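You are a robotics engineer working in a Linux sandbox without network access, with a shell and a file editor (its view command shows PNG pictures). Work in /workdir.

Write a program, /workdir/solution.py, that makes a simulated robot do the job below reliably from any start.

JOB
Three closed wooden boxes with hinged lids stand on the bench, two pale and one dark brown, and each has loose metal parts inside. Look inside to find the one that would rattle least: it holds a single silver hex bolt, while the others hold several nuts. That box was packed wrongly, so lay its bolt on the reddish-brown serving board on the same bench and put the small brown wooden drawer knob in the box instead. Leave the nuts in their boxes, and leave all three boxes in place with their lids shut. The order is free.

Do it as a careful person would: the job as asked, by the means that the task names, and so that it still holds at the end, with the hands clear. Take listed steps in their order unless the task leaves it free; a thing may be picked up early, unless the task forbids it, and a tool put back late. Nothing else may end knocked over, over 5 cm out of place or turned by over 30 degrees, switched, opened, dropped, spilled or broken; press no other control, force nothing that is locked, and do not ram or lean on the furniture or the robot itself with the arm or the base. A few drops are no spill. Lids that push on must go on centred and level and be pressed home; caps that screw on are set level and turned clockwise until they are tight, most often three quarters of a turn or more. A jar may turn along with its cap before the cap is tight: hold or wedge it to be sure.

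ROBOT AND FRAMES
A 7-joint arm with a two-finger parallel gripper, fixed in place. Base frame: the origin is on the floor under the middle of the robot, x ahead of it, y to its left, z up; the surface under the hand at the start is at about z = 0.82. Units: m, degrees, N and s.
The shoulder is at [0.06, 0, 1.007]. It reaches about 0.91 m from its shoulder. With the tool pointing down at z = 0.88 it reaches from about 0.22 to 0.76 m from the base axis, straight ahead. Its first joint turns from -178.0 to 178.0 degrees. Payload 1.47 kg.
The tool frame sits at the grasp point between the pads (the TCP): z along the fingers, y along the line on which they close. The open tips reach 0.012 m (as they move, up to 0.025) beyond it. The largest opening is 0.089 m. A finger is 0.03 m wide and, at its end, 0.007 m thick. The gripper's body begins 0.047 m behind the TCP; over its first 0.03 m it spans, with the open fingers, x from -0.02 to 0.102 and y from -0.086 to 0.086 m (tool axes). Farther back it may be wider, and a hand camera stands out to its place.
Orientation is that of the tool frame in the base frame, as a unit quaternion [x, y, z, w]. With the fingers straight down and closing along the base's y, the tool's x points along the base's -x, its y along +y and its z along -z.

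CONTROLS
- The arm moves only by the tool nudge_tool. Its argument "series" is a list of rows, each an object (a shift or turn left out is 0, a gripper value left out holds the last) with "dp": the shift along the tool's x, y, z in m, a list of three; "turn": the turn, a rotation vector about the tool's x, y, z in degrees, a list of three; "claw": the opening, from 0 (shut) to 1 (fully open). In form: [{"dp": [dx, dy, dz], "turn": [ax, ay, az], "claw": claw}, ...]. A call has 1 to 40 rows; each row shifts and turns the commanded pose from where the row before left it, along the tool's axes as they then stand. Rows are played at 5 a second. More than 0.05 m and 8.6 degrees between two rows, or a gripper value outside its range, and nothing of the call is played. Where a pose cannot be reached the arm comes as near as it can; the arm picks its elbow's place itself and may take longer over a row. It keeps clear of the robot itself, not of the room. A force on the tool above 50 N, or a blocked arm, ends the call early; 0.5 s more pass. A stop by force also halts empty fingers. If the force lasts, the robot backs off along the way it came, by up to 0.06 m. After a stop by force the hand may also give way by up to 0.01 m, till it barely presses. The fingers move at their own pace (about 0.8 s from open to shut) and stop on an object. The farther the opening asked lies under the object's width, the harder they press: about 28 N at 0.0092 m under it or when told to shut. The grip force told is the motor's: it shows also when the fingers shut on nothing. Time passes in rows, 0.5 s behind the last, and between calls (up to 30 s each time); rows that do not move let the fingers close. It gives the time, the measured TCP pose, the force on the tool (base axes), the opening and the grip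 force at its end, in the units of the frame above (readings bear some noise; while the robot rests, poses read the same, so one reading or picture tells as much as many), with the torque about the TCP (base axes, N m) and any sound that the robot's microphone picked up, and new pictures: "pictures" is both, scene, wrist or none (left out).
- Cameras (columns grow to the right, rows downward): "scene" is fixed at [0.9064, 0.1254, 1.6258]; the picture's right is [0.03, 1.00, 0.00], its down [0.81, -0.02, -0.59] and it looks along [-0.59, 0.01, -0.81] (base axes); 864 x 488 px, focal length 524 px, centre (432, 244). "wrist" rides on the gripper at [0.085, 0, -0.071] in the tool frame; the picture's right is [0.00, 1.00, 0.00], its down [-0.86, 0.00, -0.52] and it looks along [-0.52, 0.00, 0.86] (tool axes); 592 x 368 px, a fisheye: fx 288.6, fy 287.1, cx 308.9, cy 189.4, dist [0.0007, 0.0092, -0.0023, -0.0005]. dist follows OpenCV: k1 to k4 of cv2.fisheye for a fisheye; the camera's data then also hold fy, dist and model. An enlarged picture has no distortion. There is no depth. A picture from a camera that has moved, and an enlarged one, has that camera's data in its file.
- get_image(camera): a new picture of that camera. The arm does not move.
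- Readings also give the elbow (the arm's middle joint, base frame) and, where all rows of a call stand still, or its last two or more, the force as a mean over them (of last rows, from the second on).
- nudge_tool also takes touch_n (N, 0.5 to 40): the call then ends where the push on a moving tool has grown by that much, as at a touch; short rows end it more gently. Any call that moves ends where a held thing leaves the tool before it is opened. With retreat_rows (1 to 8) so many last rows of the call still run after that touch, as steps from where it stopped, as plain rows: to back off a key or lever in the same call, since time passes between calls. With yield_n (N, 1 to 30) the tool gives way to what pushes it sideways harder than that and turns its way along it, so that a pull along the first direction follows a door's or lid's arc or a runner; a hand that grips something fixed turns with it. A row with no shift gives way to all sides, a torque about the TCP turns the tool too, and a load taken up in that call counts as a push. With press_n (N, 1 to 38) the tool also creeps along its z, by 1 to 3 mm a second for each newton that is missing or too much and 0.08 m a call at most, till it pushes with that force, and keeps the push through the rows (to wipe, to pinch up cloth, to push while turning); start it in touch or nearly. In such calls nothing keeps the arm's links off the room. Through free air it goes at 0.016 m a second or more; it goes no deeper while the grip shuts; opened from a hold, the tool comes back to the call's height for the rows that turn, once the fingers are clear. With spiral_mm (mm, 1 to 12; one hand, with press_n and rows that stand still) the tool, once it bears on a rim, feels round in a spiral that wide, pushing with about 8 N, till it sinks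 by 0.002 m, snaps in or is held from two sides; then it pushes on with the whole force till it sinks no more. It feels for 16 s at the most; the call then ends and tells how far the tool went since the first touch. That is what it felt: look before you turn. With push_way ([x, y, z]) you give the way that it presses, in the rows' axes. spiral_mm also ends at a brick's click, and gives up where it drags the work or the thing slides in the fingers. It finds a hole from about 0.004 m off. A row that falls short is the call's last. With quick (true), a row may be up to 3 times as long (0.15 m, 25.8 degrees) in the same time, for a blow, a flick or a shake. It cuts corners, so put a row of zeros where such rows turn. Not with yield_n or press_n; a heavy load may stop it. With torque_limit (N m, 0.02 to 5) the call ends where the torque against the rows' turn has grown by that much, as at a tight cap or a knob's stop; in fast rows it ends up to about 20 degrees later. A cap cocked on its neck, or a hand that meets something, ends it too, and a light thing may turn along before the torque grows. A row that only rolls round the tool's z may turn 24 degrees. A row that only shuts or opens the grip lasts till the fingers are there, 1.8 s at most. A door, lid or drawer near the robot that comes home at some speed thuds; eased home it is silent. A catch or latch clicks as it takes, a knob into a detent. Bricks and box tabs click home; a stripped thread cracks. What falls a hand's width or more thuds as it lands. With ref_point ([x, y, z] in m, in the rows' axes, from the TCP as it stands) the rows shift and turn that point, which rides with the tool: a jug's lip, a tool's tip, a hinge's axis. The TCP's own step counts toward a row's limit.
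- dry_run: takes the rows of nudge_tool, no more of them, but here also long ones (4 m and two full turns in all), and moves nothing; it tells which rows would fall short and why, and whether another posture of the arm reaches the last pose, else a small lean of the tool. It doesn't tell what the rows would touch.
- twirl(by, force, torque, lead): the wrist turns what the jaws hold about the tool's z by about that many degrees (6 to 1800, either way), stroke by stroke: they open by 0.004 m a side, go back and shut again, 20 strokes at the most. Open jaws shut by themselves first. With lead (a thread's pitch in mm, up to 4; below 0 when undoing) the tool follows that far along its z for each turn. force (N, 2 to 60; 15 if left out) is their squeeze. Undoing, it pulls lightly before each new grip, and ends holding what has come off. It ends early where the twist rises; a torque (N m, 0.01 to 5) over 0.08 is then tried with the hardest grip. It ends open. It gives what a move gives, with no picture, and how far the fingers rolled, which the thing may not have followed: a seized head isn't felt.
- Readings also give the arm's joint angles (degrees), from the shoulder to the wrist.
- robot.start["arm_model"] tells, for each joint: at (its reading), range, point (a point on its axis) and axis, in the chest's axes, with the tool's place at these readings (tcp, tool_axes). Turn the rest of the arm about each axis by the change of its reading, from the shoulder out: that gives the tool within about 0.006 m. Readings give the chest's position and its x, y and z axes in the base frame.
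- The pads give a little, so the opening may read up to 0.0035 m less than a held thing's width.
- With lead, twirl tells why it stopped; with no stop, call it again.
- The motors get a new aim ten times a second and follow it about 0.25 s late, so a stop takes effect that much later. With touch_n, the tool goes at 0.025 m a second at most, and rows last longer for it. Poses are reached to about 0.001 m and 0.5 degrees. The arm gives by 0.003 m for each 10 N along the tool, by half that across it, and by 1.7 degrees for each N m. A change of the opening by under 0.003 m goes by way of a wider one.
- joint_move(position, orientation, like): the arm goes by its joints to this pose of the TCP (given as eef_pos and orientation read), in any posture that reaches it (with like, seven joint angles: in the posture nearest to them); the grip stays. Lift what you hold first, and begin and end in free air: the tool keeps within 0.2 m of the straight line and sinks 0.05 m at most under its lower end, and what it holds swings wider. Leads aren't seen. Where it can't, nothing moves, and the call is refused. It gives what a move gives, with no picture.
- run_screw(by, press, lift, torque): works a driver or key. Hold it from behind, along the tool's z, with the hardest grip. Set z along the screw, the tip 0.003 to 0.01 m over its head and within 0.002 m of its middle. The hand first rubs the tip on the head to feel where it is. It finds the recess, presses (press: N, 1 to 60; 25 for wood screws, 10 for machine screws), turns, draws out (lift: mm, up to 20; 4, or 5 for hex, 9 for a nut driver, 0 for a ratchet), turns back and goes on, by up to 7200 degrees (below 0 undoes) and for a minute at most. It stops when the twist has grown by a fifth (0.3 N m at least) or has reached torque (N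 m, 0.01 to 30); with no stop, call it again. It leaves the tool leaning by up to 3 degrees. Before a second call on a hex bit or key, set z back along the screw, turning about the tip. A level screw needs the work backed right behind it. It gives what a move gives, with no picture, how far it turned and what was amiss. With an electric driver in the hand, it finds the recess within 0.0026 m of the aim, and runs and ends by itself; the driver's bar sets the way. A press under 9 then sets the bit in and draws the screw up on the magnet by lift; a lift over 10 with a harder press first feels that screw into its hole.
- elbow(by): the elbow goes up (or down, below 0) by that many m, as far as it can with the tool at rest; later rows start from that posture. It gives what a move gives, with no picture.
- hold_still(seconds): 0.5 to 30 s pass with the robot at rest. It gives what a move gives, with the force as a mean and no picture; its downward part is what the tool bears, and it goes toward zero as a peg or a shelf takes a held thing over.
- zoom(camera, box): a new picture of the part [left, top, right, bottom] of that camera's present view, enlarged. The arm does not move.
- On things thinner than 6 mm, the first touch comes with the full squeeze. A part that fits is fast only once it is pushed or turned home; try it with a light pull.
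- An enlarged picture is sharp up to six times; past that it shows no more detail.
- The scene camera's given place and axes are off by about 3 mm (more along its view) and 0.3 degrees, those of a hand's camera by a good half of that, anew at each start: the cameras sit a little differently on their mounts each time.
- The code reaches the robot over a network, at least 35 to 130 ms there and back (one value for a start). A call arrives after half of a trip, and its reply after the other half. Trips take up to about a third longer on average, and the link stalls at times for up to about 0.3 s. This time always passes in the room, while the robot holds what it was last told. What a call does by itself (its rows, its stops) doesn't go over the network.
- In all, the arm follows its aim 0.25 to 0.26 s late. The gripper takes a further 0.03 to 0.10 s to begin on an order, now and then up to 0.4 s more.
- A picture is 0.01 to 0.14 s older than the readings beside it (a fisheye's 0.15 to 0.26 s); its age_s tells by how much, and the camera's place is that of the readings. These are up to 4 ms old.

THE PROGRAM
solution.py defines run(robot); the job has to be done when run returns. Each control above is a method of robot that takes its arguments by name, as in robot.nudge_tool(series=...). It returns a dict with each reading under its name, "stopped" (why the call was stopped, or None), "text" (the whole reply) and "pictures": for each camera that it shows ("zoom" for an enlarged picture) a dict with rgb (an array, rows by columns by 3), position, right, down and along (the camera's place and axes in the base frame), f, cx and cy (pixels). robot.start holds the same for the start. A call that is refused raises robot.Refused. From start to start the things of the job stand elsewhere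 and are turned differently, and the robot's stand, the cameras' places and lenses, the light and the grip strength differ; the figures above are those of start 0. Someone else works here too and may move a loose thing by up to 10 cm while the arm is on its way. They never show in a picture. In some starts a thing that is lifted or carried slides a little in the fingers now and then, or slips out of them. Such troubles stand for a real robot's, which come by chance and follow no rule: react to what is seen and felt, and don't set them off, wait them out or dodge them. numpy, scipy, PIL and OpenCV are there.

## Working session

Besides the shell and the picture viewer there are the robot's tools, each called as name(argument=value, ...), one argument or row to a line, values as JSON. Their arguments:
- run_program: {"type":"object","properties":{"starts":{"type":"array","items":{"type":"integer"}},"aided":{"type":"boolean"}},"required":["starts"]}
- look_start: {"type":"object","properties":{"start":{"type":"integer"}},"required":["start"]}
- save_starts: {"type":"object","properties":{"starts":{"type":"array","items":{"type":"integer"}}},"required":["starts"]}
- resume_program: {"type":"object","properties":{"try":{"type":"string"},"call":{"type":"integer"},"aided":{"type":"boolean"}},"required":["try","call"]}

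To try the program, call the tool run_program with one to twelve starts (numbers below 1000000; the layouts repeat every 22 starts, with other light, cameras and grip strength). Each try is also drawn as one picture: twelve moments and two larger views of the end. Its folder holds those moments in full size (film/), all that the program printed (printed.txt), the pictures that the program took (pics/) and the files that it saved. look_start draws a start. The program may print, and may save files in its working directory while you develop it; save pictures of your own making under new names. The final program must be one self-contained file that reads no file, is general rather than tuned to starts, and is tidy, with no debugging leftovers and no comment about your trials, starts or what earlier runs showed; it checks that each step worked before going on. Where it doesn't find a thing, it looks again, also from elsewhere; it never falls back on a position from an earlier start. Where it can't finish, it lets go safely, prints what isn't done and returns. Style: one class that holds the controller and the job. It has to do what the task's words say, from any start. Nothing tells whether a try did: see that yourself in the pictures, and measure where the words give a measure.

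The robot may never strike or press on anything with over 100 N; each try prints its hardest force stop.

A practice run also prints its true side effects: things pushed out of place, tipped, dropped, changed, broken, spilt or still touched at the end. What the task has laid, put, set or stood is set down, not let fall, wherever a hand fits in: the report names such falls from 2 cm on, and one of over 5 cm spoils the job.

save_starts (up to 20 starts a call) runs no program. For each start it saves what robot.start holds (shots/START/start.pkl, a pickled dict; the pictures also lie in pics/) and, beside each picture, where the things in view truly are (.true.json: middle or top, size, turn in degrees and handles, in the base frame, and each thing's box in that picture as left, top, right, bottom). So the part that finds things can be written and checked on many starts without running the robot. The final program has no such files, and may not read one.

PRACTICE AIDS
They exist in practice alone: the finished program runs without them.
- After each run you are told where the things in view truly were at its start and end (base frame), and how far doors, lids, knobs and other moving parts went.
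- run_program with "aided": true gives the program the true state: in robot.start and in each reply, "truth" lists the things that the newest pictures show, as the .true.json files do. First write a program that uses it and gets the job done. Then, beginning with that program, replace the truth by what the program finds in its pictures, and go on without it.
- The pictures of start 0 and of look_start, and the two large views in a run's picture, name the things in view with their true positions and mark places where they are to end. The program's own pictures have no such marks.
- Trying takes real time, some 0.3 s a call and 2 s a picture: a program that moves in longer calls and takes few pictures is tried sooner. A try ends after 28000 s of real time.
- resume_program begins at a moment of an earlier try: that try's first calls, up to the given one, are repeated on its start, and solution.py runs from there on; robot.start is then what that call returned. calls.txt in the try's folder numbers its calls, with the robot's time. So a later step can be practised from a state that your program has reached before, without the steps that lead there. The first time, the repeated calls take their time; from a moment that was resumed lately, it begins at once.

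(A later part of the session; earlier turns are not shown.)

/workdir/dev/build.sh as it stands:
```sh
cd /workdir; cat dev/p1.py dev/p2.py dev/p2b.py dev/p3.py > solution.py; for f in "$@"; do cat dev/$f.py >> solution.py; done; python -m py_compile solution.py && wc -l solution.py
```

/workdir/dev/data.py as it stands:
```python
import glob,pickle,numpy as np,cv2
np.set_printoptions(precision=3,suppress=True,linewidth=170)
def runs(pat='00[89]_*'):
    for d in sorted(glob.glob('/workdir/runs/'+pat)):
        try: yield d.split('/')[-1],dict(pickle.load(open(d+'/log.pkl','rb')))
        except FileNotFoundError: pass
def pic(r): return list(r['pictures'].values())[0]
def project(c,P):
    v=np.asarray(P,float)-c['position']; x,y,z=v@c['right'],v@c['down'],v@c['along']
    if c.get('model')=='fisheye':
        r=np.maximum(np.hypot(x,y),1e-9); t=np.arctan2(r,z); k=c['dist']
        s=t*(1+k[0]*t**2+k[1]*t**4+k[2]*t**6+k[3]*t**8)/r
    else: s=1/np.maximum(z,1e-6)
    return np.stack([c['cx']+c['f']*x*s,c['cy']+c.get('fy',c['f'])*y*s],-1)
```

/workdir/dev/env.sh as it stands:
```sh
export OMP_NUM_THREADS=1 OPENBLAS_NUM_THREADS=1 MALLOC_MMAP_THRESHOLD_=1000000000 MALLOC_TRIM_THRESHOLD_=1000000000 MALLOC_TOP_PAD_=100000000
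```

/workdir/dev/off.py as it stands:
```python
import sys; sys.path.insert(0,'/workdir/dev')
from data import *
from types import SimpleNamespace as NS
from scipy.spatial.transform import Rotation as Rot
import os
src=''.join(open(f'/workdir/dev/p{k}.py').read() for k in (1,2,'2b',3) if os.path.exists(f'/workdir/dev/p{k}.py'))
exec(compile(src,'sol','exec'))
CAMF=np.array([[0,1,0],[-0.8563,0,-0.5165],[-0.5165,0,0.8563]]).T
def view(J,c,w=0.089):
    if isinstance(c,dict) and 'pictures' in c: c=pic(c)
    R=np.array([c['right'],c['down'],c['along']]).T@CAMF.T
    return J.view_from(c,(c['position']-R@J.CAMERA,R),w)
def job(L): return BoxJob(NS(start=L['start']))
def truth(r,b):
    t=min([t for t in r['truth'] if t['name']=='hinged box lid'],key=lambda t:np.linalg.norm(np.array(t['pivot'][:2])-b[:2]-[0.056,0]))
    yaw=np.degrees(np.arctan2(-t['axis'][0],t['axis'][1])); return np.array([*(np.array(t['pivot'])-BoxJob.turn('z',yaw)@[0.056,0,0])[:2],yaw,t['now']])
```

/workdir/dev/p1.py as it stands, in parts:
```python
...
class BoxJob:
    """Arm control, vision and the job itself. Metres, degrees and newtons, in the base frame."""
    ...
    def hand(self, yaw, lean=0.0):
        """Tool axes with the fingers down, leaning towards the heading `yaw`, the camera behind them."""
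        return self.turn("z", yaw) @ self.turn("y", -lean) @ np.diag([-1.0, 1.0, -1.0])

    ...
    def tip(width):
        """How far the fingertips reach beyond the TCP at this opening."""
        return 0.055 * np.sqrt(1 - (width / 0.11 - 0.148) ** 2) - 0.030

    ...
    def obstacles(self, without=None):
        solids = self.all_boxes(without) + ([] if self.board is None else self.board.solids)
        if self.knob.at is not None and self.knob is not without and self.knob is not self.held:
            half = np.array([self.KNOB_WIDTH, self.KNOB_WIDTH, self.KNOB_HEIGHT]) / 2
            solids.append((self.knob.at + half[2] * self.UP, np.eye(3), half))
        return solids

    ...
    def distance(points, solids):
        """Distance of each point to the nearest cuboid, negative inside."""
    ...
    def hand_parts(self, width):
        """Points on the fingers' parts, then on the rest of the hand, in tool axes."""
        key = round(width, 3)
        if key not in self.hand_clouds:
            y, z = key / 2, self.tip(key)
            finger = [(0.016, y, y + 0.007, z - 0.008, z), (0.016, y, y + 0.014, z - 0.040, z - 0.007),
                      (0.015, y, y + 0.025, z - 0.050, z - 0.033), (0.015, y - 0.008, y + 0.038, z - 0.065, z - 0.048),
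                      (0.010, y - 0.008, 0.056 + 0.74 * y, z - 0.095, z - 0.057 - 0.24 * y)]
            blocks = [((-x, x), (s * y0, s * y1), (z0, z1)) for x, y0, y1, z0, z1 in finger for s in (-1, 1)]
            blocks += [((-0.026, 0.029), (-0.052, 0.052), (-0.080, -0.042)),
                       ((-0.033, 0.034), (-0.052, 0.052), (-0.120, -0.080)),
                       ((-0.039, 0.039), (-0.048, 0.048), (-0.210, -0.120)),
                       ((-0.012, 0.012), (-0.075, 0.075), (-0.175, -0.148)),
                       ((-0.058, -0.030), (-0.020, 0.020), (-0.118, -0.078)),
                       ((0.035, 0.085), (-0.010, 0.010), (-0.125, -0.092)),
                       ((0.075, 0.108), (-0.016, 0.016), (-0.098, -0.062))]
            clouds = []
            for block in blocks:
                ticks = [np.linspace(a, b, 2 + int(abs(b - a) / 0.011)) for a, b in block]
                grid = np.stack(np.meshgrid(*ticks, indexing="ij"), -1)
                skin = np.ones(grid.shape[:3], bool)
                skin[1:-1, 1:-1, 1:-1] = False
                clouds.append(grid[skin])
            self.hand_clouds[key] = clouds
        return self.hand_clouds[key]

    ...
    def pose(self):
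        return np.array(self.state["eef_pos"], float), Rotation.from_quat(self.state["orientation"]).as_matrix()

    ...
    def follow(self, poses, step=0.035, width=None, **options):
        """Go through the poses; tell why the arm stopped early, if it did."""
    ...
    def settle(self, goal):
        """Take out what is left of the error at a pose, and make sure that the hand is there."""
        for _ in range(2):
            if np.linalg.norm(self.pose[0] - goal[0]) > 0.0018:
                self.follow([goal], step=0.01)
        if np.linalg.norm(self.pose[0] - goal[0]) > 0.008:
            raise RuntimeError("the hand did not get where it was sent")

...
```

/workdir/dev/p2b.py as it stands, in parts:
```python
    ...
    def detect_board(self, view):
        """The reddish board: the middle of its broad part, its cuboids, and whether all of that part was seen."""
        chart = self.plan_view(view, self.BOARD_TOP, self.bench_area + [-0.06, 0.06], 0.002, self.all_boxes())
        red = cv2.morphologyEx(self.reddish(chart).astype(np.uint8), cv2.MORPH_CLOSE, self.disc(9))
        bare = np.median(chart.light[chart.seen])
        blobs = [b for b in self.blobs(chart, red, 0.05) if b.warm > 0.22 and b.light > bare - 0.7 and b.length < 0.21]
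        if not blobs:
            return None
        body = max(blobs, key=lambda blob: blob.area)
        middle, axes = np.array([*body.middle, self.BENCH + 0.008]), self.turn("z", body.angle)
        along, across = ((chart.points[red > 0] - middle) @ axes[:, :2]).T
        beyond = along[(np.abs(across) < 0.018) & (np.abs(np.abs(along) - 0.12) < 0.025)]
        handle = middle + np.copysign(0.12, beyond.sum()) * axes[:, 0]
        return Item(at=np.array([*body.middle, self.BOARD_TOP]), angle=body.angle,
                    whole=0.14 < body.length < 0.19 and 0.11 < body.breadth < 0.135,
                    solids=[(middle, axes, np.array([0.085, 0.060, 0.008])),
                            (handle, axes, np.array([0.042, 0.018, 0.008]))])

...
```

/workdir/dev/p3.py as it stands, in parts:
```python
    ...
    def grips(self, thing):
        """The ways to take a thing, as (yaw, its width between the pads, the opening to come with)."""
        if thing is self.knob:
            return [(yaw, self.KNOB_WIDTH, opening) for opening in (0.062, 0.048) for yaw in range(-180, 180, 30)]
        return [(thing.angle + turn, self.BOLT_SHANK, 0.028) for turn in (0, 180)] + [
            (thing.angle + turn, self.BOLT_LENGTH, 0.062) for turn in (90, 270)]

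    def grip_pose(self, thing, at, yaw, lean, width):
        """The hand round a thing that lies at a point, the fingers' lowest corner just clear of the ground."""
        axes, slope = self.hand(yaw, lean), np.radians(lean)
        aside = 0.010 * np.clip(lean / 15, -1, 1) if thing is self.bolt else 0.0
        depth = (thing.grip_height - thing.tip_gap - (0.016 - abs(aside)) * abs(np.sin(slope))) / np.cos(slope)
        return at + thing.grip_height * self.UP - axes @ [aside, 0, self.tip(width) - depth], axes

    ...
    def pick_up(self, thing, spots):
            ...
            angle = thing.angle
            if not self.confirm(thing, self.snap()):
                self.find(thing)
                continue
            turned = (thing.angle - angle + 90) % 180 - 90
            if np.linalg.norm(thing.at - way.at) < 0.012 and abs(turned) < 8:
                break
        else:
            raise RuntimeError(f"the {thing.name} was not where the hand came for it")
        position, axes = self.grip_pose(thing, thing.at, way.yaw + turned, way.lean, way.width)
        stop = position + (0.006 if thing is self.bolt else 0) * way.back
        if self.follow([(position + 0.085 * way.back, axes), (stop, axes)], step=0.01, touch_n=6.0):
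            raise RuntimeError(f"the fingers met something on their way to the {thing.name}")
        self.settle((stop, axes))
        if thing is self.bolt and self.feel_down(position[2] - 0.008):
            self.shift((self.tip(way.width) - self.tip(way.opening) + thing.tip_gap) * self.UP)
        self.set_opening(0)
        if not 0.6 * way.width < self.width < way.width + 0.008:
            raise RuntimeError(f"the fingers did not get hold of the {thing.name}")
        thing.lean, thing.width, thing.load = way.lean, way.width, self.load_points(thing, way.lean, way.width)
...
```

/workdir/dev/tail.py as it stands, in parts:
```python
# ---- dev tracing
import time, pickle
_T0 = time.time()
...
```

```bash
cd /workdir && cut -c1-260 runs/010_start0/trace.txt | awk 'NR<32 || NR>62'
```

```text
   8.7    18 detect_board {'at': [0.4584, 0.0835, 0.836], 'angle': 149.4897, 'whole': False}
   8.7    20 detect_knob {'at': [0.67, 0.182, 0.82], 'angle': 0.0, 'score': 1.5631}
   8.7    20 spot True {'name': 'knob', 'at': [0.67, 0.182, 0.82], 'angle': 0.0}
  18.3    27 follow {'step': 0.045, 'width': 0.089} -> None p=[0.3686, 0.2714, 1.0508] F=[-1.1, -0.8, -0.5] w=0.089/0.1 J=[40, -22, 6, 128, -9, 63, -131]  err=[-0.2  0.7 -1.7]
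  19.1    28 follow {'step': 0.01} -> None p=[0.3682, 0.2714, 1.0532] F=[0.1, -0.4, 0.2] w=0.089/0.1 J=[40, -22, 6, 128, -10, 64, -131]  err=[-0.6  0.7  0.7]
  20.9    31 follow {'step': 0.045, 'width': 0.055} -> None p=[0.3799, 0.2681, 0.9418] F=[-0.5, -0.5, -0.2] w=0.0548/0.0 J=[38, -16, 6, 141, -12, 44, -129]  err=[ 1.3 -1.3  0.7]
  21.7    32 follow {'step': 0.01} -> None p=[0.3786, 0.2692, 0.9408] F=[-0.9, -0.4, 0.8] w=0.0548/0.1 J=[38, -16, 6, 141, -12, 44, -128]  err=[ 0.  -0.2 -0.3]
  21.7    33 measure_box True {'pose': [0.4694, 0.2696, -0.2134, 0.0]}
  24.1    35 follow {'step': 0.01, 'touch_n': 8.0} -> None p=[0.3886, 0.2696, 0.9017] F=[0.2, 0.1, -0.6] w=0.0548/0.0 J=[37, -10, 6, 143, -15, 37, -125]  err=[ 0.1 -0.3 -0.8]
  25.2    37 set_opening {} -> None p=[0.3888, 0.2697, 0.9028] F=[0.0, 0.2, -0.7] w=0.0401/5.7 J=[37, -10, 6, 143, -15, 37, -126] 
  30.8    44 follow {'step': 0.012} -> None p=[0.5303, 0.2703, 1.016] F=[1.2, 0.4, 0.0] w=0.0401/5.1 J=[33, 1, 1, 114, -14, 50, -138]  err=[-0.3  1.   0.3]
  32.2    45 set_opening {} -> None p=[0.5302, 0.2703, 1.016] F=[0.3, -0.2, 0.5] w=0.0546/0.1 J=[33, 1, 1, 114, -14, 50, -138] 
  33.4    46 follow {'step': 0.02} -> None p=[0.5178, 0.2711, 1.0597] F=[-0.1, -0.6, -0.8] w=0.0546/0.0 J=[33, -2, 2, 110, -13, 57, -139]  err=[-0.7  0.7  0.7]
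  34.6    48 follow {'step': 0.045, 'width': 0.089} -> None p=[0.4889, 0.2691, 1.0282] F=[-0.3, 0.2, -0.3] w=0.0887/0.1 J=[32, 6, 1, 100, 0, 74, -147]  err=[-0.5 -0.4 -0.8]
  34.6    49 measure_box True {'pose': [0.4706, 0.2711, -0.3906, 97.0692]}
  34.6    50 spot True {'name': 'bolt', 'at': [0.4693, 0.2698, 0.828], 'angle': 90.4123}
  38.0    53 follow {'step': 0.045, 'width': 0.089} -> None p=[0.5003, 0.0605, 1.0334] F=[-0.4, -0.1, -0.3] w=0.0887/0.1 J=[12, 11, -13, 92, 15, 99, -152]  err=[ 1.1  0.5 -2.3]
  38.8    54 follow {'step': 0.01} -> None p=[0.4998, 0.0594, 1.0363] F=[-0.5, 0.4, 0.4] w=0.0887/0.1 J=[12, 12, -13, 91, 15, 100, -152]  err=[ 0.6 -0.6  0.6]
  38.8    55 detect_board {'at': [0.4463, 0.0584, 0.836], 'angle': 164.8459, 'whole': True}
  41.7    57 follow {'step': 0.045, 'width': 0.089} -> None p=[0.4913, 0.2693, 1.0295] F=[0.4, -0.2, 0.2] w=0.0887/0.0 J=[29, 6, 3, 100, 0, 74, -148]  err=[ 0.7 -1.6  0.5]
  42.5    58 follow {'step': 0.01} -> None p=[0.4904, 0.2715, 1.0292] F=[1.6, 0.7, 0.9] w=0.0887/0.1 J=[29, 6, 3, 99, -1, 75, -146]  err=[-0.2  0.6  0.2]
  42.5    59 measure_box True {'pose': [0.4725, 0.2708, -0.4254, 97.8439]}
  42.5    59 spot True {'name': 'bolt', 'at': [0.4698, 0.2699, 0.828], 'angle': 91.4714}
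  42.5    60 choose_grip None
  46.5    64 follow {'step': 0.045, 'width': 0.089} -> None p=[0.4873, 0.0377, 1.034] F=[0.0, -0.1, 0.1] w=0.0887/0.1 J=[14, 9, -18, 94, 14, 100, -155]  err=[ 0.3  2.8 -1.7]
  47.3    65 follow {'step': 0.01} -> None p=[0.4873, 0.035, 1.0367] F=[-0.2, -0.3, 0.9] w=0.0887/0.1 J=[14, 9, -18, 94, 14, 100, -154]  err=[0.3 0.1 1. ]
  47.3    67 detect_board {'at': [0.4462, 0.0582, 0.836], 'angle': 165.1414, 'whole': True}
  49.5    69 follow {'step': 0.045, 'width': 0.089} -> None p=[0.4917, 0.2706, 1.0284] F=[0.1, -1.3, 0.5] w=0.0887/0.1 J=[32, 6, 0, 99, 0, 75, -148]  err=[-0.8 -0.1 -0.6]
  49.5    70 measure_box True {'pose': [0.473, 0.2693, -0.2362, 97.1416]}
  49.5    70 spot True {'name': 'bolt', 'at': [0.469, 0.2688, 0.828], 'angle': 91.3163}
  49.5    70 choose_grip None
  81.3   115 follow {'step': 0.045, 'width': 0.089} -> None p=[0.4925, 0.2709, 1.0288] F=[0.4, 0.2, 0.0] w=0.0887/0.1 J=[24, 6, 9, 99, -1, 74, -147]  err=[-0.2  0.5 -0.2]
  81.3   116 measure_box True {'pose': [0.4728, 0.2705, -0.3129, 97.1314]}
  85.7   121 follow {'step': 0.045, 'width': 0.089} -> None p=[0.6689, 0.1362, 0.9797] F=[0.6, 0.6, 0.0] w=0.0887/0.1 J=[10, 29, -8, 80, 30, 73, -96]  err=[-1.1  1.2 -0. ]
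  85.7   123 detect_knob {'at': [0.668, 0.183, 0.82], 'angle': 0.0, 'score': 1.5912}
  85.7   123 spot True {'name': 'knob', 'at': [0.668, 0.183, 0.82], 'angle': 0.0}
  85.7   124 choose_grip {'at': [0.668, 0.183, 0.82], 'yaw': -90, 'lean': 0, 'width': 0.037, 'opening': 0.062, 'gap': 0.014, 'back': [-0.0, -0.0, 1.0]}
  88.2   126 follow {'step': 0.045, 'width': 0.062} -> None p=[0.6683, 0.1815, 0.9516] F=[-0.1, -1.0, 0.1] w=0.0622/0.1 J=[25, 35, -13, 72, 8, 74, -77]  err=[ 0.3 -1.5  0.6]
  88.2   128 detect_knob {'at': [0.667, 0.189, 0.82], 'angle': 0.0, 'score': 1.2901}
  88.2   128 spot True {'name': 'knob', 'at': [0.667, 0.189, 0.82], 'angle': 0.0}
  93.3   132 follow {'step': 0.01, 'touch_n': 6.0} -> None p=[0.6668, 0.1905, 0.8508] F=[-0.6, -0.4, 0.5] w=0.0615/0.0 J=[27, 39, -13, 81, 10, 60, -78]  err=[-0.2  1.5 -0.2]
  95.2   135 set_opening {} -> None p=[0.6667, 0.1906, 0.8507] F=[0.1, 1.2, 0.2] w=0.037/27.6 J=[27, 39, -13, 82, 10, 60, -78] 
  96.3   136 follow {'step': 0.012} -> None p=[0.667, 0.1897, 0.8809] F=[0.6, 0.2, -1.3] w=0.037/27.6 J=[27, 38, -13, 80, 9, 64, -78]  err=[ 0.3 -0.9  0.2]
 102.3   146 follow {'step': 0.045, 'width': None} -> None p=[0.4631, 0.2722, 0.9372] F=[-0.4, -0.1, -0.4] w=0.037/27.9 J=[32, 5, 2, 116, 0, 59, -146]  err=[0.3 1.7 0.2]
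 102.3   146 carry_over {'at': [0.4628, 0.2705, 0.828], 'yaw': 0, 'lean': 0, 'width': 0.037, 'opening': 0.049, 'gap': 0.0091, 'back': [-0.0, -0.0, 1.0]}
 105.6   150 follow {'step': 0.006, 'touch_n': 5.0} -> None p=[0.4639, 0.2686, 0.8683] F=[0.4, 0.2, 1.1] w=0.037/27.5 J=[31, 10, 2, 122, 0, 48, -146]  err=[ 1.1 -1.9 -0.7]
 106.8   152 follow {'step': 0.0012, 'touch_n': 3.0} -> stopped in row 3: the force on the tool changed by as much as was asked; the commanded pose now lies on the row's line, as far along as the tool got p=[0.464, 0.2688, 0.8684] F=[0.3, 0.7, 1.6] w=0.037/27.
 108.0   153 set_opening {} -> None p=[0.464, 0.2688, 0.8683] F=[-0.8, 0.4, 0.0] w=0.0482/0.0 J=[36, 10, -3, 122, 1, 48, -147] 
 110.2   156 follow {'step': 0.012} -> None p=[0.4631, 0.2685, 0.9574] F=[0.3, 0.1, 0.9] w=0.0482/0.2 J=[36, 4, -2, 114, 0, 62, -147]  err=[-0.9 -0.3 -0.9]
 111.4   157 follow {'step': 0.045, 'width': 0.089} -> None p=[0.4937, 0.27, 1.0293] F=[1.0, 0.5, -0.4] w=0.0883/0.1 J=[34, 6, -2, 99, 0, 74, -148]  err=[ 0.9 -0.4  0.3]
 111.4   158 measure_box True {'pose': [0.4718, 0.27, -0.2343, 97.4252]}
 111.4   159 detect_knob {'at': [0.4888, 0.2715, 0.828], 'angle': 0.0, 'score': 1.1998}
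 111.4   159 detect_knob None
 111.4   159 spot True {'name': 'knob', 'at': [0.4888, 0.2715, 0.828], 'angle': 0.0, 'lean': 0, 'width': 0.037}
 113.1   161 follow {'step': 0.045, 'width': 0.089} -> None p=[0.4919, 0.2712, 1.0292] F=[-0.4, 0.7, -0.1] w=0.0883/0.0 J=[34, 6, -2, 99, 0, 75, -148]  err=[0.1 1.3 0.2]
 113.1   163 measure_box True {'pose': [0.4722, 0.2704, -0.3496, 98.2344]}
 115.4   165 follow {'step': 0.045, 'width': 0.055} -> None p=[0.5228, 0.268, 1.0536] F=[-0.1, 0.0, -0.1] w=0.0544/0.0 J=[35, -2, -1, 111, -13, 56, -139]  err=[ 0.4 -2.1 -0.7]
 116.2   166 follow {'step': 0.01} -> None p=[0.5219, 0.2705, 1.0547] F=[0.1, -0.5, 0.8] w=0.0544/0.1 J=[36, -2, -1, 110, -13, 56, -140]  err=[-0.5  0.4  0.4]
 119.1   168 follow {'step': 0.01, 'touch_n': 8.0} -> None p=[0.5357, 0.2707, 1.0176] F=[0.0, 0.0, -0.1] w=0.0547/0.1 J=[35, 1, -2, 113, -14, 50, -139]  err=[-0.3  0.7  0.9]
 120.5   170 set_opening {} -> None p=[0.5357, 0.2707, 1.0174] F=[-0.4, 0.0, -0.1] w=0.0399/3.2 J=[35, 1, -2, 113, -14, 50, -139] 
 128.3   182 follow {'step': 0.012} -> None p=[0.3918, 0.2706, 0.9031] F=[0.5, -0.6, 1.9] w=0.0399/3.7 J=[38, -10, 5, 142, -16, 38, -125]  err=[ 0.4 -0.3  0.6]
 129.7   184 set_opening {} -> None p=[0.3915, 0.2702, 0.9024] F=[0.3, -0.5, -0.2] w=0.0548/0.0 J=[38, -10, 5, 142, -16, 38, -125] 
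 131.0   184 follow {'step': 0.02} -> None p=[0.3818, 0.2715, 0.9454] F=[0.0, 0.6, -0.5] w=0.0548/0.1 J=[39, -15, 5, 140, -13, 45, -127]  err=[-0.6  1.1 -0.8]
 131.0   185 measure_box True {'pose': [0.468, 0.2695, -0.7412, 0.0]}
 133.0   187 follow {'step': 0.045, 'width': 0.089} -> None p=[0.4199, 0.219, 1.141] F=[-0.8, -0.6, 0.0] w=0.0887/0.0 J=[36, -10, -5, 99, -1, 90, -148]  err=[-0.1 -1.   1. ]
```

View /workdir/runs/010_start0/film.png

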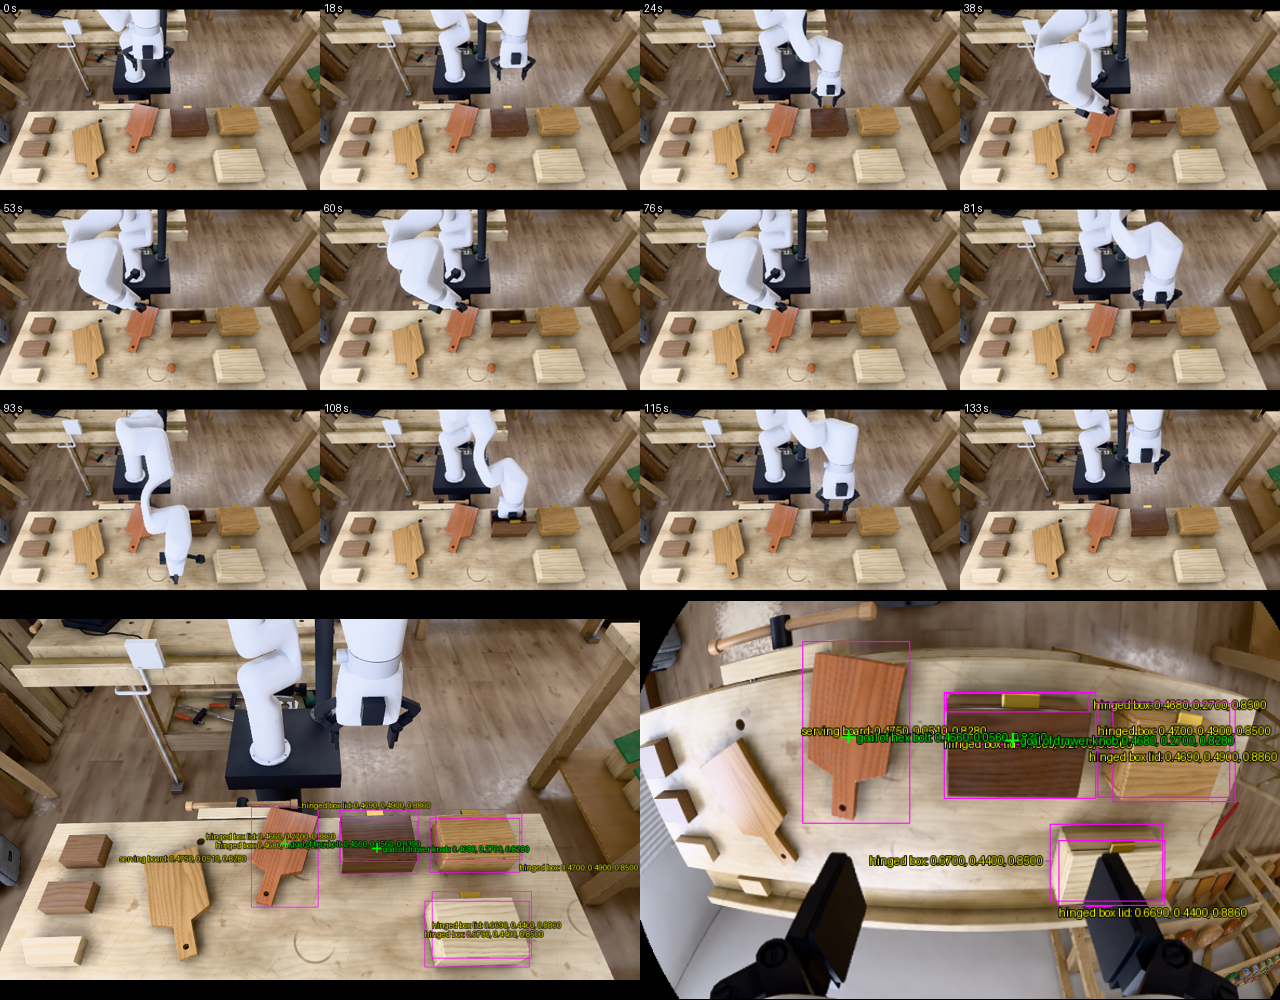

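```bash
cd /workdir/dev && . ./env.sh; cat > t11.py <<'E'
from off import *
L=dict(pickle.load(open('/workdir/runs/009_start33/log.pkl','rb')))
J=job(L); J.boxes=[NS(pose=np.array([0.47,0.27,0,97.])),NS(pose=np.array([0.47,0.49,0,0.])),NS(pose=np.array([0.67,0.44,0,0.]))]
at=np.array([0.468,0.27,0.828]); S=J.obstacles()
for yaw,w,o in ((0,0.05,0.062),(0,0.05,0.058),(90,0.008,0.02),(-90,0.008,0.02),(45,0.008,0.04),(-45,0.008,0.04),(30,0.008,0.045)):
  for lean in (0,8,15,22):
    p,R=J.grip_pose(J.bolt,at,yaw,lean,w)
    res=[]
    for i,c in enumerate(J.hand_parts(o)):
        P=p+c@R.T; d=[J.distance(P,[s]).min() for s in S[:7]]; d[4]=1
        if min(d)<0.006: res.append((i,int(np.argmin(d)),round(1000*min(d),1)))
    print(yaw,o,lean,np.round(p,4),res)
E
python t11.py; cat > t12.py <<'E'
import sys; sys.path.insert(0,'/workdir/dev')
from PIL import Image
import glob
print(sorted(glob.glob('/workdir/runs/010_start0/film/*')))
E
python t12.py; ls ../runs/010_start0/pics | head -50
```

```text
0 0.062 0 [0.468 0.27  0.851] [(6, 2, np.float64(1.5)), (7, 3, np.float64(1.5))]
0 0.062 8 [0.47  0.27  0.853] [(6, 2, np.float64(1.5)), (7, 3, np.float64(1.5))]
0 0.062 15 [0.472 0.27  0.855] [(6, 2, np.float64(1.5)), (7, 3, np.float64(1.5))]
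0 0.062 22 [0.47  0.27  0.856] [(6, 2, np.float64(1.5)), (7, 3, np.float64(1.5)), (10, 0, np.float64(4.8))]
0 0.058 0 [0.468 0.27  0.851] [(6, 2, np.float64(3.5)), (7, 3, np.float64(3.5))]
0 0.058 8 [0.47  0.27  0.853] [(6, 2, np.float64(3.5)), (7, 3, np.float64(3.5))]
0 0.058 15 [0.472 0.27  0.855] [(6, 2, np.float64(3.5)), (7, 3, np.float64(3.5))]
0 0.058 22 [0.47  0.27  0.856] [(6, 2, np.float64(3.5)), (7, 3, np.float64(3.5)), (10, 0, np.float64(4.8))]
90 0.02 0 [0.468 0.27  0.854] [(6, 1, np.float64(-0.0)), (7, 0, np.float64(-3.1)), (8, 5, np.float64(-3.6)), (13, 6, np.float64(-1.0))]
90 0.02 8 [0.468 0.272 0.856] [(6, 1, np.float64(-0.0)), (7, 0, np.float64(-3.5)), (8, 5, np.float64(-3.5)), (13, 6, np.float64(-0.9))]
90 0.02 15 [0.468 0.274 0.857] [(6, 1, np.float64(-0.0)), (7, 0, np.float64(-4.0)), (8, 5, np.float64(-3.6)), (13, 6, np.float64(2.8))]
90 0.02 22 [0.468 0.271 0.858] [(6, 1, np.float64(-0.0)), (7, 0, np.float64(-4.0)), (8, 5, np.float64(-3.8)), (13, 5, np.float64(1.3))]
-90 0.02 0 [0.468 0.27  0.854] [(6, 0, np.float64(-3.1)), (7, 1, np.float64(-0.0)), (9, 5, np.float64(-3.6)), (13, 6, np.float64(-1.0))]
-90 0.02 8 [0.468 0.268 0.856] [(6, 0, np.float64(-3.5)), (7, 1, np.float64(-0.0)), (9, 5, np.float64(-3.5)), (13, 6, np.float64(-0.9))]
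-90 0.02 15 [0.468 0.266 0.857] [(6, 0, np.float64(-4.0)), (7, 1, np.float64(-0.0)), (9, 5, np.float64(-3.6)), (13, 6, np.float64(2.8))]
-90 0.02 22 [0.468 0.269 0.858] [(6, 0, np.float64(-4.0)), (7, 1, np.float64(-0.0)), (9, 5, np.float64(-3.8)), (13, 5, np.float64(1.3))]
45 0.04 0 [0.468 0.27  0.854] [(4, 1, np.float64(5.6)), (5, 0, np.float64(1.6)), (6, 1, np.float64(-1.9)), (7, 0, np.float64(-1.4)), (8, 5, np.float64(3.1)), (10, 5, np.float64(5.6)), (11, 5, np.float64(5.3))]
45 0.04 8 [0.469 0.272 0.856] [(4, 1, np.float64(5.1)), (5, 0, np.float64(0.6)), (6, 1, np.float64(2.0)), (7, 0, np.float64(-1.9)), (8, 5, np.float64(5.7))]
45 0.04 15 [0.471 0.273 0.857] [(4, 1, np.float64(4.9)), (5, 0, np.float64(-0.1)), (6, 1, np.float64(4.5)), (7, 0, np.float64(-2.5))]
45 0.04 22 [0.469 0.271 0.858] [(3, 0, np.float64(5.6)), (5, 0, np.float64(-3.2)), (7, 0, np.float64(-2.7))]
-45 0.04 0 [0.468 0.27  0.854] [(4, 0, np.float64(1.6)), (5, 1, np.float64(5.6)), (6, 0, np.float64(-1.4)), (7, 1, np.float64(-1.9)), (9, 5, np.float64(3.1)), (10, 5, np.float64(5.6)), (11, 5, np.float64(5.3))]
-45 0.04 8 [0.469 0.269 0.856] [(4, 0, np.float64(0.6)), (5, 1, np.float64(5.1)), (6, 0, np.float64(-1.9)), (7, 1, np.float64(2.0)), (9, 5, np.float64(5.7))]
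-45 0.04 15 [0.471 0.267 0.857] [(4, 0, np.float64(-0.1)), (5, 1, np.float64(4.9)), (6, 0, np.float64(-2.5)), (7, 1, np.float64(4.5))]
-45 0.04 22 [0.469 0.27  0.858] [(2, 0, np.float64(5.6)), (4, 0, np.float64(-3.2)), (6, 0, np.float64(-2.7))]
30 0.045 0 [0.468 0.27  0.854] [(6, 1, np.float64(4.8)), (7, 0, np.float64(0.8)), (14, 5, np.float64(4.9))]
30 0.045 8 [0.47  0.271 0.856] [(7, 0, np.float64(-0.2))]
30 0.045 15 [0.471 0.272 0.857] [(5, 0, np.float64(5.0)), (7, 0, np.float64(-1.0))]
30 0.045 22 [0.469 0.27  0.858] [(5, 0, np.float64(0.1)), (7, 0, np.float64(-3.2))]
['/workdir/runs/010_start0/film/00_0s.png', '/workdir/runs/010_start0/film/01_18s.png', '/workdir/runs/010_start0/film/02_24s.png', '/workdir/runs/010_start0/film/03_38s.png', '/workdir/runs/010_start0/film/04_53s.png', '/workdir/runs/010_start0/film/05_60s.png', '/workdir/runs/010_start0/film/06_76s.png', '/workdir/runs/010_start0/film/07_81s.png', '/workdir/runs/010_start0/film/08_93s.png', '/workdir/runs/010_start0/film/09_108s.png', '/workdir/runs/010_start0/film/10_115s.png', '/workdir/runs/010_start0/film/11_133s.png']
000_scene.json
000_scene.png
000_wrist.json
000_wrist.png
002_wrist.json
002_wrist.png
005_wrist.json
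005_wrist.png
009_wrist.json
009_wrist.png
012_wrist.json
012_wrist.png
021_wrist.json
021_wrist.png
022_zoom.json
022_zoom.png
026_wrist.json
026_wrist.png
029_wrist.json
029_wrist.png
033_wrist.json
033_wrist.png
035_wrist.json
035_wrist.png
038_wrist.json
038_wrist.png
041_wrist.json
041_wrist.png
045_wrist.json
045_wrist.png
048_wrist.json
048_wrist.png
052_wrist.json
052_wrist.png
055_wrist.json
055_wrist.png
059_wrist.json
059_wrist.png
062_wrist.json
062_wrist.png
065_wrist.json
065_wrist.png
067_wrist.json
067_wrist.png
068_zoom.json
068_zoom.png
071_wrist.json
071_wrist.png
072_zoom.json
072_zoom.png
```

```bash
cd /workdir && head -24 runs/010_start0/calls.txt | cut -c1-150; cat > dev/play.py <<'E'


def run(robot):
    S = pickle.load(open('/workdir/shots/0/start.pkl', 'rb'))
    class W:
        start = S
        def __getattr__(s, k): return getattr(robot, k)
    J = BoxJob(W()); J.state = robot.start
    def box():
        t = [t for t in robot.get_image(camera='scene')['truth'] if t['name'] == 'hinged box lid' and abs(t['centre'][1] - 0.27) < 0.05][0]
        return np.array([t['pivot'][0] - 0.056, t['pivot'][1], 0.828]), t['now']
    b, a = box(); print(b, a)
    for w, side in ((0.062, 1), (0.070, -1)):
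        R = J.hand(0, 0); p = b + [-0.022, 0, J.tip(w) + 0.002]
        J.follow([(p + 0.1 * J.UP, R)], width=w); J.settle((p + 0.1 * J.UP, R))
        print(J.follow([(p, R)], step=0.01, touch_n=5.0)); J.settle((p, R))
        robot.zoom(camera='scene', box=[440, 210, 580, 350])
        J.follow([(p + [0, 0.018 * side, 0], R)], step=0.002); q = J.pose[0]; f = J.state['ft_force']
        b2, a = box(); print('w', J.width, 'hand', q - b, 'box', b2 - b, 'F', f, 'play', side * (q - b2)[1]); b = b2
        J.follow([(p, R), (p + 0.1 * J.UP, R)], step=0.01)
E
sed -i 's/^import time, pickle/import time, pickle/' dev/tail.py; sh dev/build.sh tail play
```

```text
1 4.3 s joint_move
2 4.4 s get_image
3 8.7 s joint_move
4 8.8 s get_image
5 18.3 s nudge_tool
6 19.1 s nudge_tool
7 19.2 s get_image
8 20.9 s nudge_tool
9 21.7 s nudge_tool
10 21.8 s get_image
11 24.1 s nudge_tool
12 25.2 s nudge_tool
13 30.8 s nudge_tool
14 32.2 s nudge_tool
15 33.4 s nudge_tool
16 34.6 s nudge_tool
17 34.7 s get_image
18 34.9 s zoom
19 38.0 s nudge_tool
20 38.8 s nudge_tool
21 38.9 s get_image
22 41.7 s nudge_tool
23 42.5 s nudge_tool
24 42.6 s get_image
1268 solution.py
```

resume_program(
  try="010_start0",
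  call=16,
  aided=true,
)

```text
start 0: the program ran to its end; ended at 57 s after 13 calls; force stops 0; side effects: none; picture: runs/011_start0/film.png
truly, at the start (base frame, m): hinged box lid middle [0.469, 0.27, 0.886], turned to -0.0 degrees (shut 0.0, open 100.0); serving board middle [0.475, 0.051, 0.828], turned -105.0 degrees; drawer knob middle [0.668, 0.183, 0.837], turned -103.0 degrees; hinged box middle [0.47, 0.27, 0.85], turned -90.0 degrees; third bench vice jaw middle [0.346, -0.06, 0.788], slid to 0.006 (shut 0.0, open 0.06); third bench vice handle middle [0.298, -0.06, 0.78], turned to 540.0 degrees (shut 0.0, open 5400.0); serving board middle [0.583, -0.16, 0.828], turned -71.0 degrees
truly, at the end (base frame, m): hinged box lid middle [0.542, 0.269, 0.936], turned to 100.0 degrees (shut 0.0, open 100.0); hex bolt middle [0.469, 0.263, 0.833], turned -87.0 degrees; serving board middle [0.475, 0.051, 0.828], turned -105.0 degrees; drawer knob middle [0.668, 0.183, 0.837], turned -103.0 degrees; hinged box top [0.47, 0.268, 0.828], turned -89.0 degrees; hinged box middle [0.47, 0.268, 0.85], turned -89.0 degrees; hinged box lid middle [0.469, 0.49, 0.886], turned to -0.0 degrees (shut 0.0, open 100.0); hinged box middle [0.47, 0.49, 0.85], turned -90.0 degrees; hinged box lid middle [0.669, 0.44, 0.886], turned to -0.0 degrees (shut 0.0, open 100.0); hinged box middle [0.67, 0.44, 0.85], turned -90.0 degrees; third bench vice jaw middle [0.346, -0.06, 0.788], slid to 0.006 (shut 0.0, open 0.06); third bench vice handle middle [0.298, -0.06, 0.78], turned to 540.0 degrees (shut 0.0, open 5400.0)
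truly, parts that move: hinged box lid turns from 0 (shut) to 100 (open) degrees: -0 at the start, -0 to -0 on the way, -0 at the end; third bench vice jaw slides from 0 (shut) to 60 (open) mm: 6 at the start, 6 to 6 on the way, 6 at the end; third bench vice handle turns from 0 (shut) to 5400 (open) degrees: 540 at the start, 540 to 540 on the way, 540 at the end; hinged box lid turns from 0 (shut) to 100 (open) degrees: -0 at the start, -0 to -0 on the way, -0 at the end; hinged box lid turns from 0 (shut) to 100 (open) degrees: -0 at the start, -0 to -0 on the way, -0 at the end; hinged box lid turns from 0 (shut) to 100 (open) degrees: -0 at the start, -0 to -0 on the way, -0 at the end; hinged box lid turns from 0 (shut) to 100 (open) degrees: 97.6 at the start, 97.5 to 98.1 on the way, 98.1 at the end; hinged box lid turns from 0 (shut) to 100 (open) degrees: 100 at the start, 100 to 100 on the way, 100 at the end
[0.471 0.27  0.828] 97.5
None
w 0.0618 hand [-0.022   0.0185  0.0227] box [0. 0. 0.] F [-0.1, -0.7, 0.7] play 0.01849999999999996
None
w 0.0694 hand [-0.0215 -0.0171  0.0213] box [-0.001 -0.002  0.   ] F [0.7, 2.0, 2.8] play 0.015100000000000002
```

```bash
cd /workdir/dev && . ./env.sh; python - <<'E'
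s=open('p1.py').read()
s=s.replace("(0.015, y, y + 0.025, z - 0.050, z - 0.033), (0.015, y - 0.008, y + 0.038, z - 0.065, z - 0.048),","(0.015, y, y + 0.022, z - 0.056, z - 0.033), (0.015, y - 0.008, y + 0.036, z - 0.068, z - 0.056),")
s=s.replace("z - 0.095, z - 0.057 - 0.24 * y)]","z - 0.095, z - 0.060 - 0.2 * y)]")
open('p1.py','w').write(s)
s=open('p2b.py').read()
s=s.replace('''        handle = middle + np.copysign(0.12, beyond.sum()) * axes[:, 0]
        return Item(at=np.array([*body.middle, self.BOARD_TOP]), angle=body.angle,
''','''        handle = middle + np.copysign(0.12, beyond.sum()) * axes[:, 0]
        return Item(at=np.array([*(middle + 0.05 * (handle - middle))[:2], self.BOARD_TOP]),
''')
open('p2b.py','w').write(s)
s=open('p3.py').read()
s=s.replace('''            raise RuntimeError(f"the {thing.name} was not where the hand came for it")
''','''            raise RuntimeError(f"the {thing.name} was not where the hand came for it")
        if thing is self.knob:
            thing.at = way.at  # the slanting view is thrown off by the stem
''')
s=s.replace("(thing.angle + turn, self.BOLT_LENGTH, 0.062)","(thing.angle + turn, self.BOLT_LENGTH, 0.064)")
open('p3.py','w').write(s)
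E
sh build.sh tail
```

```text
1250 solution.py
```

run_program(
  starts=[0,3,5],
)

```text
start 0: the program ran to its end; ended at 137 s after 78 calls; force stops 0; side effects: none; picture: runs/012_start0/film.png
truly, at the start (base frame, m): hinged box lid middle [0.469, 0.27, 0.886], turned to -0.0 degrees (shut 0.0, open 100.0); serving board middle [0.475, 0.051, 0.828], turned -105.0 degrees; drawer knob middle [0.668, 0.183, 0.837], turned -103.0 degrees; hinged box middle [0.47, 0.27, 0.85], turned -90.0 degrees; third bench vice jaw middle [0.346, -0.06, 0.788], slid to 0.006 (shut 0.0, open 0.06); third bench vice handle middle [0.298, -0.06, 0.78], turned to 540.0 degrees (shut 0.0, open 5400.0); serving board middle [0.583, -0.16, 0.828], turned -71.0 degrees
truly, at the end (base frame, m): hinged box lid middle [0.472, 0.27, 0.886], turned to -0.0 degrees (shut 0.0, open 100.0); hex bolt middle [0.453, 0.057, 0.841], turned -148.0 degrees; serving board middle [0.475, 0.051, 0.828], turned -105.0 degrees; drawer knob middle [0.464, 0.27, 0.845], turned -14.0 degrees; hinged box top [0.473, 0.27, 0.828], turned -91.0 degrees; hinged box middle [0.473, 0.27, 0.85], turned -91.0 degrees; hinged box lid middle [0.469, 0.49, 0.886], turned to -0.0 degrees (shut 0.0, open 100.0); hinged box middle [0.47, 0.49, 0.85], turned -90.0 degrees; hinged box lid middle [0.669, 0.44, 0.886], turned to -0.0 degrees (shut 0.0, open 100.0); hinged box middle [0.67, 0.44, 0.85], turned -90.0 degrees
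truly, parts that move: hinged box lid turns from 0 (shut) to 100 (open) degrees: -0 at the start, -0 to 97 on the way, 97 at the end; third bench vice jaw slides from 0 (shut) to 60 (open) mm: 6 at the start, 6 to 6 on the way, 6 at the end; third bench vice handle turns from 0 (shut) to 5400 (open) degrees: 540 at the start, 540 to 540 on the way, 540 at the end; hinged box lid turns from 0 (shut) to 100 (open) degrees: -0 at the start, -0 to -0 on the way, -0 at the end; hinged box lid turns from 0 (shut) to 100 (open) degrees: -0 at the start, -0 to -0 on the way, -0 at the end; hinged box lid turns from 0 (shut) to 100 (open) degrees: -0 at the start, -0 to -0 on the way, -0 at the end; hinged box lid turns from 0 (shut) to 100 (open) degrees: 96.7 at the start, 96.7 to 97 on the way, 97 at the end; hinged box lid turns from 0 (shut) to 100 (open) degrees: 97 at the start, 97 to 97 on the way, 97 at the end
The job is done.
t 136.5 wall 180

start 3: the program ran to its end; ended at 247 s after 118 calls; force stops 0; side effects: none; picture: runs/012_start3/film.png
truly, at the start (base frame, m): hinged box lid middle [0.419, 0.27, 0.886], turned to -0.0 degrees (shut 0.0, open 100.0); serving board middle [0.574, 0.086, 0.828], turned 80.0 degrees; drawer knob middle [0.537, 0.306, 0.837], turned 13.0 degrees; serving board middle [0.533, -0.16, 0.828], turned -71.0 degrees; third bench vice jaw middle [0.296, -0.06, 0.788], slid to 0.006 (shut 0.0, open 0.06); third bench vice handle middle [0.248, -0.06, 0.78], turned to 540.0 degrees (shut 0.0, open 5400.0)
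truly, at the end (base frame, m): hinged box lid middle [0.42, 0.268, 0.886], turned to -0.0 degrees (shut 0.0, open 100.0); hex bolt middle [0.596, 0.084, 0.841], turned -178.0 degrees; serving board middle [0.574, 0.086, 0.828], turned 80.0 degrees; drawer knob middle [0.416, 0.269, 0.845], turned 153.0 degrees; hinged box top [0.421, 0.268, 0.828], turned -89.0 degrees; hinged box middle [0.421, 0.268, 0.85], turned -89.0 degrees; hinged box lid middle [0.419, 0.49, 0.886], turned to -0.0 degrees (shut 0.0, open 100.0); hinged box lid middle [0.619, 0.44, 0.886], turned to -0.0 degrees (shut 0.0, open 100.0); hinged box middle [0.42, 0.49, 0.85], turned -90.0 degrees; hinged box middle [0.62, 0.44, 0.85], turned -90.0 degrees
truly, parts that move: hinged box lid turns from 0 (shut) to 100 (open) degrees: -0 at the start, -0 to -0 on the way, -0 at the end; third bench vice jaw slides from 0 (shut) to 60 (open) mm: 6 at the start, 6 to 6 on the way, 6 at the end; third bench vice handle turns from 0 (shut) to 5400 (open) degrees: 540 at the start, 540 to 540 on the way, 540 at the end; hinged box lid turns from 0 (shut) to 100 (open) degrees: -0 at the start, -0 to -0 on the way, -0 at the end; hinged box lid turns from 0 (shut) to 100 (open) degrees: -0 at the start, -0 to -0 on the way, -0 at the end; hinged box lid turns from 0 (shut) to 100 (open) degrees: -0 at the start, -0 to -0 on the way, -0 at the end; hinged box lid turns from 0 (shut) to 100 (open) degrees: 97.7 at the start, 97.7 to 97.9 on the way, 97.8 at the end; hinged box lid turns from 0 (shut) to 100 (open) degrees: -0 at the start, -0 to -0 on the way, -0 at the end
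Trouble: the fingers did not get hold of the knob
The job is done.
t 247.4 wall 331

start 5: the program ran to its end; ended at 365 s after 187 calls; force stops 0; side effects: none; picture: runs/012_start5/film.png
truly, at the start (base frame, m): hinged box lid middle [0.419, 0.27, 0.886], turned to -0.0 degrees (shut 0.0, open 100.0); serving board middle [0.547, 0.041, 0.828], turned -92.0 degrees; drawer knob middle [0.512, 0.292, 0.837], turned 166.0 degrees; hinged box middle [0.42, 0.27, 0.85], turned -90.0 degrees; third bench vice jaw middle [0.296, -0.06, 0.788], slid to 0.006 (shut 0.0, open 0.06)
truly, at the end (base frame, m): hinged box lid middle [0.425, 0.268, 0.886], turned to -0.0 degrees (shut 0.0, open 100.0); hex bolt middle [0.522, 0.045, 0.841], turned -149.0 degrees; serving board middle [0.547, 0.041, 0.828], turned -92.0 degrees; drawer knob middle [0.414, 0.269, 0.844], turned -7.0 degrees; hinged box top [0.427, 0.268, 0.828], turned -90.0 degrees; hinged box middle [0.427, 0.268, 0.85], turned -90.0 degrees; hinged box lid middle [0.419, 0.49, 0.886], turned to -0.0 degrees (shut 0.0, open 100.0); hinged box lid middle [0.619, 0.44, 0.886], turned to -0.0 degrees (shut 0.0, open 100.0); hinged box middle [0.42, 0.49, 0.85], turned -90.0 degrees; hinged box middle [0.62, 0.44, 0.85], turned -90.0 degrees
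truly, parts that move: hinged box lid turns from 0 (shut) to 100 (open) degrees: -0 at the start, -0 to 96.7 on the way, 96.7 at the end; third bench vice jaw slides from 0 (shut) to 60 (open) mm: 6 at the start, 6 to 6 on the way, 6 at the end; hinged box lid turns from 0 (shut) to 100 (open) degrees: -0 at the start, -0 to -0 on the way, -0 at the end; hinged box lid turns from 0 (shut) to 100 (open) degrees: -0 at the start, -0 to -0 on the way, -0 at the end; hinged box lid turns from 0 (shut) to 100 (open) degrees: -0 at the start, -0 to -0 on the way, -0 at the end; third bench vice handle turns from 0 (shut) to 5400 (open) degrees: 540 at the start, 540 to 540 on the way, 540 at the end; hinged box lid turns from 0 (shut) to 100 (open) degrees: 96.5 at the start, 96.5 to 96.7 on the way, 96.7 at the end; hinged box lid turns from 0 (shut) to 100 (open) degrees: 96.7 at the start, 96.7 to 96.7 on the way, 96.7 at the end
Trouble: the knob slipped out of the fingers
Passing over something like the knob: the camera cannot get over the place
The job is done.
t 364.8 wall 477
```

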